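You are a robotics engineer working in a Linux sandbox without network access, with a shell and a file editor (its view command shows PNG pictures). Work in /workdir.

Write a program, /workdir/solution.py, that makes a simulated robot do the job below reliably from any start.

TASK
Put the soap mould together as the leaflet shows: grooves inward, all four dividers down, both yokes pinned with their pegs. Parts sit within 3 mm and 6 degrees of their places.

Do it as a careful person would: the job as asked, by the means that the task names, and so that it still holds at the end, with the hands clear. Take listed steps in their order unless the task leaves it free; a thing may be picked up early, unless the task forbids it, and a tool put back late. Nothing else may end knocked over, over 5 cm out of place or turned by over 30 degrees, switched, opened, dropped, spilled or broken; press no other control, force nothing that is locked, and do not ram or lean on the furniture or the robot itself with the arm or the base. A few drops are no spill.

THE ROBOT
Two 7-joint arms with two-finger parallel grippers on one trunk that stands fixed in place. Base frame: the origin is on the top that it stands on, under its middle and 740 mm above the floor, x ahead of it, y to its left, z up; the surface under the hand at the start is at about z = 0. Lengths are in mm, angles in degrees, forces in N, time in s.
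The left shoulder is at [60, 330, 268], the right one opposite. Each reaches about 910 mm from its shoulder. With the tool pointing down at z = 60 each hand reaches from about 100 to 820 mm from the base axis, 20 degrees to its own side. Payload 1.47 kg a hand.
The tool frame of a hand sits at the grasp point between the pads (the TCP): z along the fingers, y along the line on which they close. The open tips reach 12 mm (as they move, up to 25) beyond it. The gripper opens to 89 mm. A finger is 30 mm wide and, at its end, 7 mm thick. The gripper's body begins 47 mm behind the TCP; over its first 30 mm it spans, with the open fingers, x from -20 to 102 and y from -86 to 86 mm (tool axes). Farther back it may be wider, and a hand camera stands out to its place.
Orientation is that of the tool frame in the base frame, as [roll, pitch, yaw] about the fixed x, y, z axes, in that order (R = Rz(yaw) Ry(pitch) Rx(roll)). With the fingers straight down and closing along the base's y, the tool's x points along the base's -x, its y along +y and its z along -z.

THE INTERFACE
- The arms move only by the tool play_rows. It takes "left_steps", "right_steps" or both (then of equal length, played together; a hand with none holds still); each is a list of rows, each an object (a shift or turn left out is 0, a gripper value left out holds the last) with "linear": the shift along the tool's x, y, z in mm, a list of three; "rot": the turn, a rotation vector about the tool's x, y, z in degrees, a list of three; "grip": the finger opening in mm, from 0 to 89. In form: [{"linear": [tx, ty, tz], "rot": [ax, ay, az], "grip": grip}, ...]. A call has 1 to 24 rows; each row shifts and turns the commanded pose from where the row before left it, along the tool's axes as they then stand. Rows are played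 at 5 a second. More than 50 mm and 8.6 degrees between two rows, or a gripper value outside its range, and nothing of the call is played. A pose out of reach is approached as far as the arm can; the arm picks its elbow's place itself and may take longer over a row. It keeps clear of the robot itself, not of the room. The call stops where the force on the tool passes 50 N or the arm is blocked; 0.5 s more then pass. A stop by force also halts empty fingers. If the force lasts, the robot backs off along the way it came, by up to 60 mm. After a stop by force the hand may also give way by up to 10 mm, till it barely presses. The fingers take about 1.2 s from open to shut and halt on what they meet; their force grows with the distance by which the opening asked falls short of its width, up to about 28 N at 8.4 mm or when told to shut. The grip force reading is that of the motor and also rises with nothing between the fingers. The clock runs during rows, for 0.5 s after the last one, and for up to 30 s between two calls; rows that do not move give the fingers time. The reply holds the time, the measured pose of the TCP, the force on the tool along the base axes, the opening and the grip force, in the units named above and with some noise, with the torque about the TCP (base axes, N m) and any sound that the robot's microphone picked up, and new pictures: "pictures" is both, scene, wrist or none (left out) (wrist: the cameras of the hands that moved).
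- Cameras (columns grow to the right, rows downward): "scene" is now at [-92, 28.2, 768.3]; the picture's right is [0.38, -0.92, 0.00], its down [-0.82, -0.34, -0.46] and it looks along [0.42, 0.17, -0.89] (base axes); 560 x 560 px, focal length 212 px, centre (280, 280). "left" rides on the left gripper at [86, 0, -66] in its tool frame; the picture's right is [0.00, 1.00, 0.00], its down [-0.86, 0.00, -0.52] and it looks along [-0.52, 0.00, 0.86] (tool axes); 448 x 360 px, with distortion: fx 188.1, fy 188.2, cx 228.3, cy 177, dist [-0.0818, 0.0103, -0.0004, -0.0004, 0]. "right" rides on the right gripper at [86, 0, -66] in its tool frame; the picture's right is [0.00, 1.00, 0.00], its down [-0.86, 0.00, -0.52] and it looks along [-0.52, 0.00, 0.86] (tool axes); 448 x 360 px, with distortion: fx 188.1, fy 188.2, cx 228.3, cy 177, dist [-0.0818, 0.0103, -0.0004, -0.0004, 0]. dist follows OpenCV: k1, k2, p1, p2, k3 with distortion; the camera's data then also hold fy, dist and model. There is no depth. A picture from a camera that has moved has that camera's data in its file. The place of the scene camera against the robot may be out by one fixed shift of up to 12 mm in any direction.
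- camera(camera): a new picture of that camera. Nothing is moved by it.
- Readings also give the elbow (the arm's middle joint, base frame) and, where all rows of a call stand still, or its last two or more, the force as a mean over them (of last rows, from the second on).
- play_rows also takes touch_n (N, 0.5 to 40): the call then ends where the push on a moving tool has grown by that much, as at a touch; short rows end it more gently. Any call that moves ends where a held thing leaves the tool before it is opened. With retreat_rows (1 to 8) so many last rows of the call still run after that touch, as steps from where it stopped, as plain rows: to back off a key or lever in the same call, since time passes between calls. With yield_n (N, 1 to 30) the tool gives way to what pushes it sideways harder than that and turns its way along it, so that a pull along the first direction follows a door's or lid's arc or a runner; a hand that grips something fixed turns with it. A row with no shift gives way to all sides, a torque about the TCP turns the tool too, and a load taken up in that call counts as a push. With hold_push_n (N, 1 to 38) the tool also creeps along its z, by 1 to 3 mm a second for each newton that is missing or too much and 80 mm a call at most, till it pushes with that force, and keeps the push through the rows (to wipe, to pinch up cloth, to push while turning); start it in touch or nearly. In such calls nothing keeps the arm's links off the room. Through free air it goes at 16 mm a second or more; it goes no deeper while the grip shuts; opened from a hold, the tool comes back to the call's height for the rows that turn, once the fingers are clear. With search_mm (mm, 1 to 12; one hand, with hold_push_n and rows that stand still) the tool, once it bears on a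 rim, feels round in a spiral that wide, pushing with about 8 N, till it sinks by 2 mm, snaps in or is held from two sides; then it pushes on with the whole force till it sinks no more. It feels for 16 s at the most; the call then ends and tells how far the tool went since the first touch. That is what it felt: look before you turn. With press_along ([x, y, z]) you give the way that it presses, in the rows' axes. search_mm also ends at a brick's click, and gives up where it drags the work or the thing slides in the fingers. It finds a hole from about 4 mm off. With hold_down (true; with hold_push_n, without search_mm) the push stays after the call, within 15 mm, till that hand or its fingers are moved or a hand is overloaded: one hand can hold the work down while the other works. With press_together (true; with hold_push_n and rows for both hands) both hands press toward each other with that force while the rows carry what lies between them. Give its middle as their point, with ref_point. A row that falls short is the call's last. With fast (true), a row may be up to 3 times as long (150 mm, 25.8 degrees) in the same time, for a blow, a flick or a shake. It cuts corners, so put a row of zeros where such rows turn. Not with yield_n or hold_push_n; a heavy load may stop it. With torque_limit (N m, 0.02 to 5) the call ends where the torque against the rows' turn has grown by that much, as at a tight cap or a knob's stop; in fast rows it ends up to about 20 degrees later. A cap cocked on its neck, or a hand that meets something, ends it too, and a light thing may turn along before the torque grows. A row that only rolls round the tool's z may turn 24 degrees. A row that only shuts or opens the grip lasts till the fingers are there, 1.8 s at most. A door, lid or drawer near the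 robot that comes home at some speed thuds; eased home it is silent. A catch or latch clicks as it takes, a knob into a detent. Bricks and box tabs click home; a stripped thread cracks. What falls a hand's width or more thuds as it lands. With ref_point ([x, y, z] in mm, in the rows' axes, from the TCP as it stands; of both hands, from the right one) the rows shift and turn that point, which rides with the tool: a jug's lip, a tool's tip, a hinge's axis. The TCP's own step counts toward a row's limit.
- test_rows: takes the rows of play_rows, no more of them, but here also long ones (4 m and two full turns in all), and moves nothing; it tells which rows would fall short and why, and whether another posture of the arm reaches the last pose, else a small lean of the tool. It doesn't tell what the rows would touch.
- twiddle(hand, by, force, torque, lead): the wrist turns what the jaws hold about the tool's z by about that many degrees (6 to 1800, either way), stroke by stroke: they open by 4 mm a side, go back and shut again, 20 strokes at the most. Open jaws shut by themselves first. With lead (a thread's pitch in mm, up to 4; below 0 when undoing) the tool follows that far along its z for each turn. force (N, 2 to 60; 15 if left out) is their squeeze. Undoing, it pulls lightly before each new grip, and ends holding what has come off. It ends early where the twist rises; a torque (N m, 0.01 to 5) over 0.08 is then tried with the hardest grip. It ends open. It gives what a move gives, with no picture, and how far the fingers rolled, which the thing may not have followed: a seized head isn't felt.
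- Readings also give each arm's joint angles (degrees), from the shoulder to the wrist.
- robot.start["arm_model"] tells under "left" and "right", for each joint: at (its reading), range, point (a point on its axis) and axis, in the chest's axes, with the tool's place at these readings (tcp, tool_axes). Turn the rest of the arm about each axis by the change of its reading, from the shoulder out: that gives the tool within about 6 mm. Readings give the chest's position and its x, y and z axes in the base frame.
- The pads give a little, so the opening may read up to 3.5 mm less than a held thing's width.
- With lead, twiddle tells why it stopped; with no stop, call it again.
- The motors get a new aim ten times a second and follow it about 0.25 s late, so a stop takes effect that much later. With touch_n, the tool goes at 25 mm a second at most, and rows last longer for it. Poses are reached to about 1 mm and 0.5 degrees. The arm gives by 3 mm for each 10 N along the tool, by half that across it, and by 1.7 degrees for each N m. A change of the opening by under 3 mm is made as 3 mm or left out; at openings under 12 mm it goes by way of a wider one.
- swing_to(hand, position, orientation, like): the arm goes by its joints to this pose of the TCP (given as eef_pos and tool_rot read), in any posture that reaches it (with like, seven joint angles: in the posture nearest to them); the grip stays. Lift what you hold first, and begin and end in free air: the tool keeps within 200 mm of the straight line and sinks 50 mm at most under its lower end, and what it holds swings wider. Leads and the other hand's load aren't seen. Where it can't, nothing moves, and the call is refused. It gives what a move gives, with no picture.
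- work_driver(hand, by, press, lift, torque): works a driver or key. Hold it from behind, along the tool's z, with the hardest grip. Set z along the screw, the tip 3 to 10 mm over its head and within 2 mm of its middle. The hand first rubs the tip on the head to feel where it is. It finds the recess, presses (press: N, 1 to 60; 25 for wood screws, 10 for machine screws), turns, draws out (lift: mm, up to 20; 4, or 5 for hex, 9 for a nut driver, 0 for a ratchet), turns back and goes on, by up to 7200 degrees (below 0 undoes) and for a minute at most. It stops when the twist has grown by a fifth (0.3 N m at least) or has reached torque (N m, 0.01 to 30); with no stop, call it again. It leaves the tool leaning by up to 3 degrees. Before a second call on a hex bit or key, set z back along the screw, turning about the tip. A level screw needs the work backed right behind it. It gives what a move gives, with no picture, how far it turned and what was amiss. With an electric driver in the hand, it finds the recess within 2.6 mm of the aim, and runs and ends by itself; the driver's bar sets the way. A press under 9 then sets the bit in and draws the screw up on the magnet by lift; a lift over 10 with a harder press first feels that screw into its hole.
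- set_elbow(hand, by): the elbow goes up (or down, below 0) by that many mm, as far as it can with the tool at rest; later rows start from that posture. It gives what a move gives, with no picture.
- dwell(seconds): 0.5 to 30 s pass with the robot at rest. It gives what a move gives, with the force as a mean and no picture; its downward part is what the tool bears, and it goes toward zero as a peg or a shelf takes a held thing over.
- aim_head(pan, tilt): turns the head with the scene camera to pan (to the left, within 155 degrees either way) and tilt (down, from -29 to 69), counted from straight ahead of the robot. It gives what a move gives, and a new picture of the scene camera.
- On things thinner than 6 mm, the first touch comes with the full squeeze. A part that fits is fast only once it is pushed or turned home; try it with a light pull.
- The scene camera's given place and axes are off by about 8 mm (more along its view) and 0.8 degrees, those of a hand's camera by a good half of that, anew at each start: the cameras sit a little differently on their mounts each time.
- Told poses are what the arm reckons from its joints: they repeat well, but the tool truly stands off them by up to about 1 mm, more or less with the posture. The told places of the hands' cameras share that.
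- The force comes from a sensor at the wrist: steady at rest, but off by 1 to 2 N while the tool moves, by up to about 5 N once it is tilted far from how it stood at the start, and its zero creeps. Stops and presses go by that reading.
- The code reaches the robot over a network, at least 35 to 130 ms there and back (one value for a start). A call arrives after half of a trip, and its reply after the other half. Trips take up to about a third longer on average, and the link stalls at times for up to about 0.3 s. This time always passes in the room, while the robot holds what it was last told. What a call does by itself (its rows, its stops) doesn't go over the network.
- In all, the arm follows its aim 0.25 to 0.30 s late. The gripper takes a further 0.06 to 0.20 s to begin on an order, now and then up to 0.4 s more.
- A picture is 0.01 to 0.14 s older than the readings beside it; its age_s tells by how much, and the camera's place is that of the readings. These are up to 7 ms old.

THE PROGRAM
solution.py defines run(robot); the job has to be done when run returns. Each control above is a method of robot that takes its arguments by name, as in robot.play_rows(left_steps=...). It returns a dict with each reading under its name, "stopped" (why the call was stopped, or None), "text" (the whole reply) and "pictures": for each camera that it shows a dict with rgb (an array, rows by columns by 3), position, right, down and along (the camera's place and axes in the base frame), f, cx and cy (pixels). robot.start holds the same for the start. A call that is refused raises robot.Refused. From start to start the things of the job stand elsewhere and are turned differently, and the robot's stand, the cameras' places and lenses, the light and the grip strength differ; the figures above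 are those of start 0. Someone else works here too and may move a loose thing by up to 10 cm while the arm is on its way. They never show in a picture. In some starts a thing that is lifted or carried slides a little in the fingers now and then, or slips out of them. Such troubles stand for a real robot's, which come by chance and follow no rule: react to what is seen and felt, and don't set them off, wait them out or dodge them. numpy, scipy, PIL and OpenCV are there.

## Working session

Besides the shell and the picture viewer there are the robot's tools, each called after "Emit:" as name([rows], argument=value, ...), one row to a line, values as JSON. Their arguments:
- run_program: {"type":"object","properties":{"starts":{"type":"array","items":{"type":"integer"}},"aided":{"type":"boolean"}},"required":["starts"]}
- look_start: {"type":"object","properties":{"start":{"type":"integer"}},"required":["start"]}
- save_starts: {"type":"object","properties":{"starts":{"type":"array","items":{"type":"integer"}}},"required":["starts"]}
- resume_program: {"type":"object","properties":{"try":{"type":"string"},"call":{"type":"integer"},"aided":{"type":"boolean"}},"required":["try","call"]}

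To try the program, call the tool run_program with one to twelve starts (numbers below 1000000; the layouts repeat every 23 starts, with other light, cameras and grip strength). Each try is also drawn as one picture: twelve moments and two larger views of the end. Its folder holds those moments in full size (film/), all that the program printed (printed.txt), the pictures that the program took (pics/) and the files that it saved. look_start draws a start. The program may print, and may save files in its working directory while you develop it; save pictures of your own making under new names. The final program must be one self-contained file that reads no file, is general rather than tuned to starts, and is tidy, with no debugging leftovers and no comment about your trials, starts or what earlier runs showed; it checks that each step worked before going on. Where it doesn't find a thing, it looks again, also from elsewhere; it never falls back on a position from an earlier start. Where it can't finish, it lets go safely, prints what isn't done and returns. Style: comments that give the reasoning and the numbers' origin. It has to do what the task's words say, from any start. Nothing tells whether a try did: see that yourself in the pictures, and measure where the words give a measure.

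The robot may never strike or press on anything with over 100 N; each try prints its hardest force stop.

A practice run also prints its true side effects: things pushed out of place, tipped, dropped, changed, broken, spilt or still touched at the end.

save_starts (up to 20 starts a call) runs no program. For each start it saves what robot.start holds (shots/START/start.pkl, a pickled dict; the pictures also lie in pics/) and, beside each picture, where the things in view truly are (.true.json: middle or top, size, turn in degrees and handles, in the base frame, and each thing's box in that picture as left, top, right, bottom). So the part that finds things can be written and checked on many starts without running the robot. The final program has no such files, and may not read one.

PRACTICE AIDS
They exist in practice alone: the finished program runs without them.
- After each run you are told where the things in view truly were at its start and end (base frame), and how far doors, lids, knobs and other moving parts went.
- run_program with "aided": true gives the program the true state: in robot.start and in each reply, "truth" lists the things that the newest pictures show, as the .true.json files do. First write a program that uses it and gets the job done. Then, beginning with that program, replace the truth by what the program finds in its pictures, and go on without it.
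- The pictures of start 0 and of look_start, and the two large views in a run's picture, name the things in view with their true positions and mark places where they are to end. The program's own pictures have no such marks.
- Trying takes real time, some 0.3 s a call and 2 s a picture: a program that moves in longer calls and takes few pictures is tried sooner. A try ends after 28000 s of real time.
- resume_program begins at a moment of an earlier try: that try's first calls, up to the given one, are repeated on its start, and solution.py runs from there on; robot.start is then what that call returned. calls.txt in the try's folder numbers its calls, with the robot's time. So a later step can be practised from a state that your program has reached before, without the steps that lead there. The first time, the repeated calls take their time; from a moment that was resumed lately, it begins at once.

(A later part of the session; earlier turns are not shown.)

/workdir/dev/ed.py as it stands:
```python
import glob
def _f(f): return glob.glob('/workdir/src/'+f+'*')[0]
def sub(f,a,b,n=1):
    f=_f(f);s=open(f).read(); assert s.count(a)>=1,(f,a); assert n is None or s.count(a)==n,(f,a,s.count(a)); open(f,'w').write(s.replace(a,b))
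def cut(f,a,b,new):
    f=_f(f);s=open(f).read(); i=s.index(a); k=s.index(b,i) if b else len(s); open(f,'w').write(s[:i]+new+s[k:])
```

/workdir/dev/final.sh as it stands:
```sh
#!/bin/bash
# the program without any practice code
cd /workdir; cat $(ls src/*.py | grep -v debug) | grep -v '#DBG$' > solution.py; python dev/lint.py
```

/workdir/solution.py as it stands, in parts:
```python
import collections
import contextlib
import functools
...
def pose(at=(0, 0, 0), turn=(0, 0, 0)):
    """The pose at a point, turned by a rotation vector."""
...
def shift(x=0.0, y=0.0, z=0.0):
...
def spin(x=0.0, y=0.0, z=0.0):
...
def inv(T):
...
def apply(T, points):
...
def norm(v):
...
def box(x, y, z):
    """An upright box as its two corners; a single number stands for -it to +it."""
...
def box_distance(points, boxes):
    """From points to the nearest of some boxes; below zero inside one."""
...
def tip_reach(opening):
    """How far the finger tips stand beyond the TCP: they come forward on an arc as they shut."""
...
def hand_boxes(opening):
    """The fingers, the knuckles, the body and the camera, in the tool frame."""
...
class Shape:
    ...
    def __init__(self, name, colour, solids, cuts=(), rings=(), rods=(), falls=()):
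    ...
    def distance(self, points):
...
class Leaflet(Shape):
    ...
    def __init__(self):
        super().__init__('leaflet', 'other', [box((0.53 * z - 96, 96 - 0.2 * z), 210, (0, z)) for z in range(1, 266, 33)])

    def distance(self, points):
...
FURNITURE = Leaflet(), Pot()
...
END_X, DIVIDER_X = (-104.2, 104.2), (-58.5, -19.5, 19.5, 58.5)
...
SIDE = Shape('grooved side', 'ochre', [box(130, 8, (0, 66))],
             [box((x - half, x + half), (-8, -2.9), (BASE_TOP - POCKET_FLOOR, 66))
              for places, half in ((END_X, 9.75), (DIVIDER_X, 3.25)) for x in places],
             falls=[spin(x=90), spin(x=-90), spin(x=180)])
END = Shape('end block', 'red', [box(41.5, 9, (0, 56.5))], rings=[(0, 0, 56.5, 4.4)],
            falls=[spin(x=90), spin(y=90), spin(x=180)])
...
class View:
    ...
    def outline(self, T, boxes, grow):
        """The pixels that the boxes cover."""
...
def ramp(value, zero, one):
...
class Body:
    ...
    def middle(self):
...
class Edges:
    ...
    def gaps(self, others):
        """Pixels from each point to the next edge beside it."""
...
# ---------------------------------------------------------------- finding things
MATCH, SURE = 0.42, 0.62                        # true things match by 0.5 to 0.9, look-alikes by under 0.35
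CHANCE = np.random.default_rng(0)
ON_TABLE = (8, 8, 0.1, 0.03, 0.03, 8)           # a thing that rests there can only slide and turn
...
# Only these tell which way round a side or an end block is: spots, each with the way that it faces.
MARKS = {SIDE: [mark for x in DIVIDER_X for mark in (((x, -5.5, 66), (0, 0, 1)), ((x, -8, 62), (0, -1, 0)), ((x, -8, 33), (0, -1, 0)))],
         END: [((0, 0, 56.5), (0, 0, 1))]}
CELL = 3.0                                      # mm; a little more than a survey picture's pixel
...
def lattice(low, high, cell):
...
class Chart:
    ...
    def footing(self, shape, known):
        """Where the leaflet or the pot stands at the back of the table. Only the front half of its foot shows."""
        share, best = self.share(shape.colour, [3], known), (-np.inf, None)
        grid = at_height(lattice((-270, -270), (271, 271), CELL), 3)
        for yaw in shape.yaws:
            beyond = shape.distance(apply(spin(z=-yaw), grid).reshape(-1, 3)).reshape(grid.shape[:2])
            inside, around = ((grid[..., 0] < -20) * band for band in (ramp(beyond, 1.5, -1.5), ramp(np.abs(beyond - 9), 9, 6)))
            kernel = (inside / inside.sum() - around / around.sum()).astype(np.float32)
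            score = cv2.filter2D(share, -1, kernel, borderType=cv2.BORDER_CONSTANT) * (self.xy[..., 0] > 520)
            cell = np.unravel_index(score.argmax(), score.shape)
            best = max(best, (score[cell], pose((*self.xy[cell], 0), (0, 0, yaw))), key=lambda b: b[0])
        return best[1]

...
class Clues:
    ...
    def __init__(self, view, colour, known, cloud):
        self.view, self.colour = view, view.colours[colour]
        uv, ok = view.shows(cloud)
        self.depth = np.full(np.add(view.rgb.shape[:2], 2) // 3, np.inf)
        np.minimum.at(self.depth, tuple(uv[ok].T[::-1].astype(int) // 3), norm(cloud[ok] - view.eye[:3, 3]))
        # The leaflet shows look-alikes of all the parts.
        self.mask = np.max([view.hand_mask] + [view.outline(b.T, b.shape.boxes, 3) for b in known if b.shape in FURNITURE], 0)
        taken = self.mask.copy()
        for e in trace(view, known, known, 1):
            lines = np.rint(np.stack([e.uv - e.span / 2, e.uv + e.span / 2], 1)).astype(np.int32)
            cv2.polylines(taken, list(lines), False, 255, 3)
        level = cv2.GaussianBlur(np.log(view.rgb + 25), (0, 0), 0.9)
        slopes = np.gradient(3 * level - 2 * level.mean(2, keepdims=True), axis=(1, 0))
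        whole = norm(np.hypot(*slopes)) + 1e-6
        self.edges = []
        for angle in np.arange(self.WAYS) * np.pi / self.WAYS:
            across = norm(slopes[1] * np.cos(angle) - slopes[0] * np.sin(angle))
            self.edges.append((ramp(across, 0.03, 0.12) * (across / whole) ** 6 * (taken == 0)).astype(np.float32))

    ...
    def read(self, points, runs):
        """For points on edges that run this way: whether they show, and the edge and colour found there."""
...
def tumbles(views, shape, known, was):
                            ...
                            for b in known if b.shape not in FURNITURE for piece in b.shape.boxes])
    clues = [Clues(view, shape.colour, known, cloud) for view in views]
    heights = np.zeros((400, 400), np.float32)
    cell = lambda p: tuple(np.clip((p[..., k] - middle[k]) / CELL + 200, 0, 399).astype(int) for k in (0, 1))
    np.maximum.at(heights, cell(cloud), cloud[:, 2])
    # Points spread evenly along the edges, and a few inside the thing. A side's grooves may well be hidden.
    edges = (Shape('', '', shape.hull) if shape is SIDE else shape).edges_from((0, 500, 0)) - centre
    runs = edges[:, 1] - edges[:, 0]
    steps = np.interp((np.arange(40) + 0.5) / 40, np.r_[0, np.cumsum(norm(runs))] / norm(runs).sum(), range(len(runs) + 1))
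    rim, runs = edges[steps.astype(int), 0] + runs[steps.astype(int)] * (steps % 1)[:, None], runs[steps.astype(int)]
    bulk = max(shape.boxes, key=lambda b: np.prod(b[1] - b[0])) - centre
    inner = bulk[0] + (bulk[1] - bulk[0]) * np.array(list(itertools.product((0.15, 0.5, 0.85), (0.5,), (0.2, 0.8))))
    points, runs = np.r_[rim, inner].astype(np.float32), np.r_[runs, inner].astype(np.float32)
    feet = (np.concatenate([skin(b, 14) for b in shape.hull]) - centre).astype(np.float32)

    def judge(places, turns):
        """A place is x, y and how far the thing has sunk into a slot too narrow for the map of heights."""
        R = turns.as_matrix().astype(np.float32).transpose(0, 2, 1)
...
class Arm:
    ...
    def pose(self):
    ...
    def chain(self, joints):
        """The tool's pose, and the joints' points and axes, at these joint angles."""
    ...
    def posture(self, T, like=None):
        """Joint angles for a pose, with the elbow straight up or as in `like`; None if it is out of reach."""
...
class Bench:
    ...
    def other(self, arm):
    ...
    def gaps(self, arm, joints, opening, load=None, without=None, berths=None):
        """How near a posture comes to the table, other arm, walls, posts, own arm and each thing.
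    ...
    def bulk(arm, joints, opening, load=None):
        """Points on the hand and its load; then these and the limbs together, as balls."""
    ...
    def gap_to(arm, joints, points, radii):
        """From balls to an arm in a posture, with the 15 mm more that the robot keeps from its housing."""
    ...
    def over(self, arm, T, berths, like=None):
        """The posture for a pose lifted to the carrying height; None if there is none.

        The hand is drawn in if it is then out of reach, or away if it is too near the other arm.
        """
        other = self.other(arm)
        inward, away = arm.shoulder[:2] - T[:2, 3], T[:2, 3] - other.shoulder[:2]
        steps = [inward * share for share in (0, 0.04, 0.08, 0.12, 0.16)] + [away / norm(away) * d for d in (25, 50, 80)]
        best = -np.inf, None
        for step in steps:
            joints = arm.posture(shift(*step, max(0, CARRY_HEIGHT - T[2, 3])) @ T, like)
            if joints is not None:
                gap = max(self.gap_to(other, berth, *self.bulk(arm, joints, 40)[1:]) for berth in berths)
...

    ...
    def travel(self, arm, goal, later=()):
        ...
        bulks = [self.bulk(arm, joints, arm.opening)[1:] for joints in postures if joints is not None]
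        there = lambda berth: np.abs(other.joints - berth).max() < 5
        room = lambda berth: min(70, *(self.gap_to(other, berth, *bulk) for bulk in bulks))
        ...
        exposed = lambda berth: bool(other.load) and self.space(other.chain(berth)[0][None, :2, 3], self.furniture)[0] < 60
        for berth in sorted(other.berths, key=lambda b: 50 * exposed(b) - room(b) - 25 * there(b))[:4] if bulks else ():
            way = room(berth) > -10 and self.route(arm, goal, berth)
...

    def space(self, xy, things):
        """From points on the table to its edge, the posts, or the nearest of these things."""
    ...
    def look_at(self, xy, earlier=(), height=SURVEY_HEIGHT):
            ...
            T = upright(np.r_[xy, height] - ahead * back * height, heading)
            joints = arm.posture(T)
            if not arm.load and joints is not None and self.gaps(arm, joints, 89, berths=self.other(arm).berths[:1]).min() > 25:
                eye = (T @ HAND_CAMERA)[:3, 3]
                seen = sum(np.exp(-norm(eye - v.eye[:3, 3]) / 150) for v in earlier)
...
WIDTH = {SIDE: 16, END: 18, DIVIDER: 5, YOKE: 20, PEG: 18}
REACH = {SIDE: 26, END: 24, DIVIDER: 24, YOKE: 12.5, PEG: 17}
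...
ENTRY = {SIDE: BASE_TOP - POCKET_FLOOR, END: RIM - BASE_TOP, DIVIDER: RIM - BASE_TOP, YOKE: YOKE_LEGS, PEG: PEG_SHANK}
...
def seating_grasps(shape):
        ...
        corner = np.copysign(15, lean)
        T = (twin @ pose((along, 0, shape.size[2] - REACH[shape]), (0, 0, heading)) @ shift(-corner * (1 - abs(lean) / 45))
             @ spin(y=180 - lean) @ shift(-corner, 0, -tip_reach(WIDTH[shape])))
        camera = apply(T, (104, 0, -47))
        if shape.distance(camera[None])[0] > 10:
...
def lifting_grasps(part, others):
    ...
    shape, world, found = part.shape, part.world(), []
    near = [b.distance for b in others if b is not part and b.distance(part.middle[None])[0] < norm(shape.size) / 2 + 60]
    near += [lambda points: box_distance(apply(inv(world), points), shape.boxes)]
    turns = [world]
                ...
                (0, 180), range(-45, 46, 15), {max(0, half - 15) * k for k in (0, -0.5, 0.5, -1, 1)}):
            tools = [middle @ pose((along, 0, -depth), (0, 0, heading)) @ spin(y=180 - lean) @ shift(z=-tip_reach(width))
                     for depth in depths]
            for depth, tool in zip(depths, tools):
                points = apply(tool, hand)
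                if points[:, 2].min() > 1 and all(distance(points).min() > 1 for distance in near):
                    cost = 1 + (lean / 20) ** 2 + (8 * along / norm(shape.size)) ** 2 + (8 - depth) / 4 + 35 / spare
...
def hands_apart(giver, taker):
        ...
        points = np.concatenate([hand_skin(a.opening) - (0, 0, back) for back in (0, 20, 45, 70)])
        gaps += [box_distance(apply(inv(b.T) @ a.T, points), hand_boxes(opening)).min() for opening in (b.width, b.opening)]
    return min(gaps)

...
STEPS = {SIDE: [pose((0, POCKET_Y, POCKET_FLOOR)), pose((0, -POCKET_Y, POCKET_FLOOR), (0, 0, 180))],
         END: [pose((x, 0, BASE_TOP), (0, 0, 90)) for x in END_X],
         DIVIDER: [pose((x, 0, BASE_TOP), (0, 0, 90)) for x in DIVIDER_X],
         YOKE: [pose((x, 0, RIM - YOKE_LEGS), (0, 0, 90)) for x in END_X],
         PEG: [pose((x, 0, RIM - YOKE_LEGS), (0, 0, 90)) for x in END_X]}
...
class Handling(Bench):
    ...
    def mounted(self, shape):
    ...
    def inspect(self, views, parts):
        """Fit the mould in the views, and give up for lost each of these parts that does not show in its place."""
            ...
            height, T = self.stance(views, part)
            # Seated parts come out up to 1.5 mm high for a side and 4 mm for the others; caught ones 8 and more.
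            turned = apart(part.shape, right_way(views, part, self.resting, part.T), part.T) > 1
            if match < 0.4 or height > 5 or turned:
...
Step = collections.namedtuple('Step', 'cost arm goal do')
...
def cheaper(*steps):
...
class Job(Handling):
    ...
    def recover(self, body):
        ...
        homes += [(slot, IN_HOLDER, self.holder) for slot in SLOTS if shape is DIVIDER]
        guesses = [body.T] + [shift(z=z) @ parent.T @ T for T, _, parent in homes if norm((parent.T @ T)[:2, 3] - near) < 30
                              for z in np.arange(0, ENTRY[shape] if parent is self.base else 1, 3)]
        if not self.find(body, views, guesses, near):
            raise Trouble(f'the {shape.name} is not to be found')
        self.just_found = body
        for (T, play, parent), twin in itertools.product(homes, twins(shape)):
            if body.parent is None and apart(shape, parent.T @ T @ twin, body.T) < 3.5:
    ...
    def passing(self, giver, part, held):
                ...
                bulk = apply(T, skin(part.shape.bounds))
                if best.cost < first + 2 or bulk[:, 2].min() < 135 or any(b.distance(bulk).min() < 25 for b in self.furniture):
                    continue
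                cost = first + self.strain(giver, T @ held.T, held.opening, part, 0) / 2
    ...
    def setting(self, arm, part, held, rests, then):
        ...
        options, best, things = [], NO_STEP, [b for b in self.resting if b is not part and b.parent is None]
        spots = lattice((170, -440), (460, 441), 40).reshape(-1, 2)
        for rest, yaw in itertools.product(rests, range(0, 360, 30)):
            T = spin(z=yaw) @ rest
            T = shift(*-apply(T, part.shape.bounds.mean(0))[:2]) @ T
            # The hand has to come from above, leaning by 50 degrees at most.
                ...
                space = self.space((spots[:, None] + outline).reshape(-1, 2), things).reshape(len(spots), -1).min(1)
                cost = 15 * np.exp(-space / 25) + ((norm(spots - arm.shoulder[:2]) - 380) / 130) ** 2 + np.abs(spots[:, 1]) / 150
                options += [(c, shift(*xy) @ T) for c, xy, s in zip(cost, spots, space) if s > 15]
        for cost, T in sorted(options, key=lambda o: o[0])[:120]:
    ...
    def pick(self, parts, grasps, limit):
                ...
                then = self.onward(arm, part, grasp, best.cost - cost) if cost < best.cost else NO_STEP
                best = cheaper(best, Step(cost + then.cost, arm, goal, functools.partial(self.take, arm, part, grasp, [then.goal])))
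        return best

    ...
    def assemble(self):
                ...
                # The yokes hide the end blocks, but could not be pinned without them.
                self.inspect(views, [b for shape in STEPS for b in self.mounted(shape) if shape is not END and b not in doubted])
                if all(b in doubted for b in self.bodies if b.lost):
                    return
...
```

```bash
cd /workdir/dev; cp -r ../src src_v2e; cat > e6.py <<'E'
exec(open('ed.py').read())
sub('10',"import collections\n",'''"""Put the soap mould together: two sides, two end blocks, four dividers, two yokes, two pegs.

The hand cameras survey the table, and models of the parts are fitted to the pictures' edges. Then
one deed after another is planned from how things stand: take a part, put it in, or, where that
can't be done directly, set it down or pass it to the other hand first. Each deed checks its outcome
by sight and touch. What has slipped, fallen or been moved is looked for again from several sides.
"""
import collections
''')
sub('20',"""        super().__init__('leaflet', 'other', [box((0.53 * z - 96, 96 - 0.2 * z), 210, (0, z)) for z in range(1, 266, 33)])
""","""        steps = [box((0.53 * z - 96, 96 - 0.2 * z), 210, (0, z)) for z in range(1, 266, 33)]
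        super().__init__('leaflet', 'other', steps)
""")
sub('35',"""MATCH, SURE = 0.42, 0.62                        # true things match by 0.5 to 0.9, look-alikes by under 0.35
""","""# A match is the share of a thing's edges that the pictures bear out. Wood grain and shadows can
# supply a third of them by chance, while shade and gloss can wipe out up to half of the true ones.
MATCH, SURE = 0.42, 0.62
""")
sub('35',"""MARKS = {SIDE: [mark for x in DIVIDER_X for mark in (((x, -5.5, 66), (0, 0, 1)), ((x, -8, 62), (0, -1, 0)), ((x, -8, 33), (0, -1, 0)))],
""","""MARKS = {SIDE: [((x, -5.5, 66), (0, 0, 1)) for x in DIVIDER_X]
         + [((x, -8, z), (0, -1, 0)) for x in DIVIDER_X for z in (33, 62)],
""")
sub('35',"""            inside, around = ((grid[..., 0] < -20) * band for band in (ramp(beyond, 1.5, -1.5), ramp(np.abs(beyond - 9), 9, 6)))
""","""            front = grid[..., 0] < -20
            inside, around = front * ramp(beyond, 1.5, -1.5), front * ramp(np.abs(beyond - 9), 9, 6)
""")
sub('35',"""        self.mask = np.max([view.hand_mask] + [view.outline(b.T, b.shape.boxes, 3) for b in known if b.shape in FURNITURE], 0)
""","""        furniture = [view.outline(b.T, b.shape.boxes, 3) for b in known if b.shape in FURNITURE]
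        self.mask = np.max([view.hand_mask, *furniture], 0)
""")
sub('35',"""    steps = np.interp((np.arange(40) + 0.5) / 40, np.r_[0, np.cumsum(norm(runs))] / norm(runs).sum(), range(len(runs) + 1))
""","""    shares = np.r_[0, np.cumsum(norm(runs))] / norm(runs).sum()
    steps = np.interp((np.arange(40) + 0.5) / 40, shares, range(len(shares)))
""")
sub('50',"""        steps = [inward * share for share in (0, 0.04, 0.08, 0.12, 0.16)] + [away / norm(away) * d for d in (25, 50, 80)]
""","""        steps = [inward * share for share in (0, 0.04, 0.08, 0.12, 0.16)]
        steps += [away / norm(away) * length for length in (25, 50, 80)]
""")
cut('50',"        there = lambda berth","        for berth in sorted(other.berths",'''
        def there(berth):
            return np.abs(other.joints - berth).max() < 5

        def room(berth):
            return min(70, *(self.gap_to(other, berth, *bulk) for bulk in bulks))

        def exposed(berth):
            """An arm that holds a part had better wait over the bare table."""
            return bool(other.load) and self.space(other.chain(berth)[0][None, :2, 3], self.furniture)[0] < 60

''')
sub('50',"""            joints = arm.posture(T)
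            if not arm.load and joints is not None and self.gaps(arm, joints, 89, berths=self.other(arm).berths[:1]).min() > 25:
""","""            joints = None if arm.load else arm.posture(T)
            if joints is not None and self.gaps(arm, joints, 89, berths=self.other(arm).berths[:1]).min() > 25:
""")
sub('55',"""        T = (twin @ pose((along, 0, shape.size[2] - REACH[shape]), (0, 0, heading)) @ shift(-corner * (1 - abs(lean) / 45))
             @ spin(y=180 - lean) @ shift(-corner, 0, -tip_reach(WIDTH[shape])))
""","""        T = (twin @ pose((along, 0, shape.size[2] - REACH[shape]), (0, 0, heading))
             @ shift(-corner * (1 - abs(lean) / 45)) @ spin(y=180 - lean) @ shift(-corner, 0, -tip_reach(WIDTH[shape])))
""")
sub('55',"""    near = [b.distance for b in others if b is not part and b.distance(part.middle[None])[0] < norm(shape.size) / 2 + 60]
""","""    radius = norm(shape.size) / 2 + 60
    near = [b.distance for b in others if b is not part and b.distance(part.middle[None])[0] < radius]
""")
sub('55',"""            tools = [middle @ pose((along, 0, -depth), (0, 0, heading)) @ spin(y=180 - lean) @ shift(z=-tip_reach(width))
                     for depth in depths]
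            for depth, tool in zip(depths, tools):
                points = apply(tool, hand)
""","""            stance = spin(z=heading) @ spin(y=180 - lean) @ shift(z=-tip_reach(width))
            for depth in depths:
                tool = middle @ shift(along, 0, -depth) @ stance
                points = apply(tool, hand)
""")
sub('55',"""        gaps += [box_distance(apply(inv(b.T) @ a.T, points), hand_boxes(opening)).min() for opening in (b.width, b.opening)]
""","""        points = apply(inv(b.T) @ a.T, points)
        gaps += [box_distance(points, hand_boxes(opening)).min() for opening in (b.width, b.opening)]
""")
sub('60',"""            # Seated parts come out up to 1.5 mm high for a side and 4 mm for the others; caught ones 8 and more.
""","""            # From above, a height is seen to about 4 mm; a part that is caught on a rim stands 9 mm high or more.
""")
sub('65',"""        guesses = [body.T] + [shift(z=z) @ parent.T @ T for T, _, parent in homes if norm((parent.T @ T)[:2, 3] - near) < 30
                              for z in np.arange(0, ENTRY[shape] if parent is self.base else 1, 3)]
""","""        guesses = [body.T]
        for T, _, parent in homes:
            if norm((parent.T @ T)[:2, 3] - near) < 30:
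                heights = np.arange(0, ENTRY[shape] if parent is self.base else 1, 3)
                guesses += [shift(z=z) @ parent.T @ T for z in heights]
""")
sub('65',"""                if best.cost < first + 2 or bulk[:, 2].min() < 135 or any(b.distance(bulk).min() < 25 for b in self.furniture):
""","""                cramped = bulk[:, 2].min() < 135 or any(b.distance(bulk).min() < 25 for b in self.furniture)
                if best.cost < first + 2 or cramped:
""")
sub('65',"""        spots = lattice((170, -440), (460, 441), 40).reshape(-1, 2)
""","""        spots = lattice((170, -440), (460, 441), 40).reshape(-1, 2)
        # Best is half the arm's reach, and the table's middle, where the other arm gets at it too.
        remote = ((norm(spots - arm.shoulder[:2]) - 380) / 130) ** 2 + np.abs(spots[:, 1]) / 150
""")
sub('65',"""                cost = 15 * np.exp(-space / 25) + ((norm(spots - arm.shoulder[:2]) - 380) / 130) ** 2 + np.abs(spots[:, 1]) / 150
""","""                cost = 15 * np.exp(-space / 25) + remote
""")
sub('65',"""                best = cheaper(best, Step(cost + then.cost, arm, goal, functools.partial(self.take, arm, part, grasp, [then.goal])))
""","""                deed = functools.partial(self.take, arm, part, grasp, [then.goal])
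                best = cheaper(best, Step(cost + then.cost, arm, goal, deed))
""")
sub('65',"""                self.inspect(views, [b for shape in STEPS for b in self.mounted(shape) if shape is not END and b not in doubted])
""","""                showing = [b for shape in STEPS if shape is not END for b in self.mounted(shape)]
                self.inspect(views, [b for b in showing if b not in doubted])
""")
E
python e6.py; bash final.sh; awk 'length>120{print NR": "length": "$0}' ../solution.py; sed -n '/^class Job/,$p' ../solution.py | tail -75
```

```text
lint ok
unused: ['HOLDER_FLOOR']
                tries = 2 if shape in TIPPY else 1
                held = arm.grasp._replace(T=inv(arm.load.in_hand), seats=arm.grasp.seats and arm.misses < tries)
                return self.onward(arm, arm.load, held, np.inf)
        parts = self.loose(shape)
        # A part that has fallen, or is caught in the mould, may be in the way of the others, so it goes first.
        fallen = [part for part in parts if abs(part.world()[2, 2]) < 0.95 or part.middle[2] > shape.size[2] / 2 + 6]
        seating = lambda part: seating_grasps(shape)
        any_way = lambda part: seating(part) + lifting_grasps(part, self.resting)
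        for group, grasps, limit in ((fallen, any_way, LAY), (parts, seating, STAND), (parts, any_way, np.inf)):
            step = self.pick(group, grasps, limit)
            if step.do:
                break
        return step

    def assemble(self):
        """Go on, one deed at a time, from however things stand. With no mishap it takes 25 of them."""
        setbacks = collections.Counter()        # for each number of places still vacant
        doubted = set()                         # what the final look has already sent for a closer one
        for _ in range(90):
            lost = [b for b in self.bodies if b.lost]
            due = [shape for shape in STEPS if self.vacant(shape)]
            if lost:
                self.recover(lost[0])
            elif due:
                step = self.plan(due[0])
                if not step.do:
                    raise Trouble(f'no arm can get at the {due[0].name}')
                try:
                    step.do()
                except Trouble as trouble:
                    left = sum(len(self.vacant(shape)) for shape in due)
                    setbacks[left] += 1
                    if setbacks[left] > 12:
                        raise
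                    print(f'Trying again: {trouble}.')
                    step.arm.grudges.append(step.goal)
                self.just_found = None
            else:
                views = []
                for x in END_X:
                    views += self.look_at(apply(self.base.T, (x / 2, 0, 0))[:2], views, CLOSE_HEIGHT)
                # The yokes hide the end blocks, but could not be pinned without them.
                showing = [b for shape in STEPS if shape is not END for b in self.mounted(shape)]
                self.inspect(views, [b for b in showing if b not in doubted])
                if all(b in doubted for b in self.bodies if b.lost):
                    return
                doubted.update(b for b in self.bodies if b.lost)
        raise Trouble('too many tries have failed')

    def give_up(self):
        """Put down what is held, where there is room or else right where it is, and take the hands away."""
        self.strains.clear()
        for arm in self.arms:
            with contextlib.suppress(Trouble):
                if arm.load:
                    held = arm.grasp._replace(T=inv(arm.load.in_hand))
                    step = self.setting(arm, arm.load, held, all_rests(arm.load.shape), lambda T: 0)
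                    step.do and step.do()
            with contextlib.suppress(Trouble):
                if arm.load:
                    arm.lift(-arm.aim[2, 3], 5, touch_n=4)
                    self.let_go(arm)
            arm.lift(max(0, CARRY_HEIGHT - arm.aim[2, 3]))


def run(robot):
    job = Job(robot)
    try:
        job.survey()
        job.assemble()
        print('The mould is put together.')
    except (Trouble, robot.Refused) as trouble:
        job.give_up()
        missing = [f'{len(job.vacant(shape))} x {shape.name}' for shape in STEPS if job.vacant(shape)]
        print(f'Not finished: {trouble}. Not in place: {", ".join(missing) or "nothing that could be seen"}.')
```

```bash
cd /workdir && bash dev/final.sh && wc solution.py
```

```text
lint ok
unused: ['HOLDER_FLOOR']
  2082  14539 108967 solution.py
```

Emit:
run_program(starts=[100])

```text
start 100: the program ran to its end; ended at 919 s after 476 calls; force stops 0; side effects: none; picture: runs/033_start100/film.png
truly, at the start (base frame, mm): mould base middle [305.0, 118.0, 10.0], turned 1.0 degrees; grooved side middle [247.0, 491.0, 33.0], turned 65.0 degrees; end block middle [324.0, 260.0, 28.0], turned 131.0 degrees; blue yoke middle [402.0, 413.0, 15.0], turned -176.0 degrees; locking peg middle [265.0, -40.0, 25.0], turned -45.0 degrees; grooved side middle [284.0, -199.0, 33.0], turned -89.0 degrees; end block middle [196.0, 289.0, 28.0], turned -53.0 degrees; blue yoke middle [416.0, 620.0, 15.0], turned -75.0 degrees; divider middle [412.0, -137.0, 42.0], turned -103.0 degrees; divider middle [401.0, -186.0, 42.0], turned -103.0 degrees; divider middle [390.0, -234.0, 42.0], turned -103.0 degrees; divider middle [379.0, -283.0, 42.0], turned -103.0 degrees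; divider holder middle [388.0, -239.0, 9.0], turned -103.0 degrees; leaflet middle [645.0, 165.0, 133.0], turned -87.0 degrees
truly, at the end (base frame, mm): mould base middle [310.0, 116.0, 10.0], turned 1.0 degrees; grooved side middle [309.0, 162.0, 44.0], turned 1.0 degrees; end block middle [414.0, 118.0, 48.0], turned -179.0 degrees; blue yoke middle [414.0, 118.0, 76.0], turned -179.0 degrees; locking peg middle [414.0, 118.0, 86.0], turned -72.0 degrees; grooved side middle [311.0, 70.0, 44.0], turned -179.0 degrees; end block middle [206.0, 114.0, 48.0], turned -179.0 degrees; blue yoke middle [206.0, 114.0, 76.0], turned 3.0 degrees; locking peg middle [206.0, 114.0, 86.0], turned 91.0 degrees; divider middle [291.0, 116.0, 58.0], turned 1.0 degrees; divider middle [369.0, 117.0, 58.0], turned 1.0 degrees; divider middle [252.0, 115.0, 58.0], turned 2.0 degrees; divider middle [330.0, 116.0, 58.0], turned 1.0 degrees; leaflet middle [645.0, 165.0, 133.0], turned -87.0 degrees; divider holder middle [388.0, -239.0, 9.0], turned -103.0 degrees
Trying again: the grooved side has slipped out of the fingers.
The mould is put together.
```

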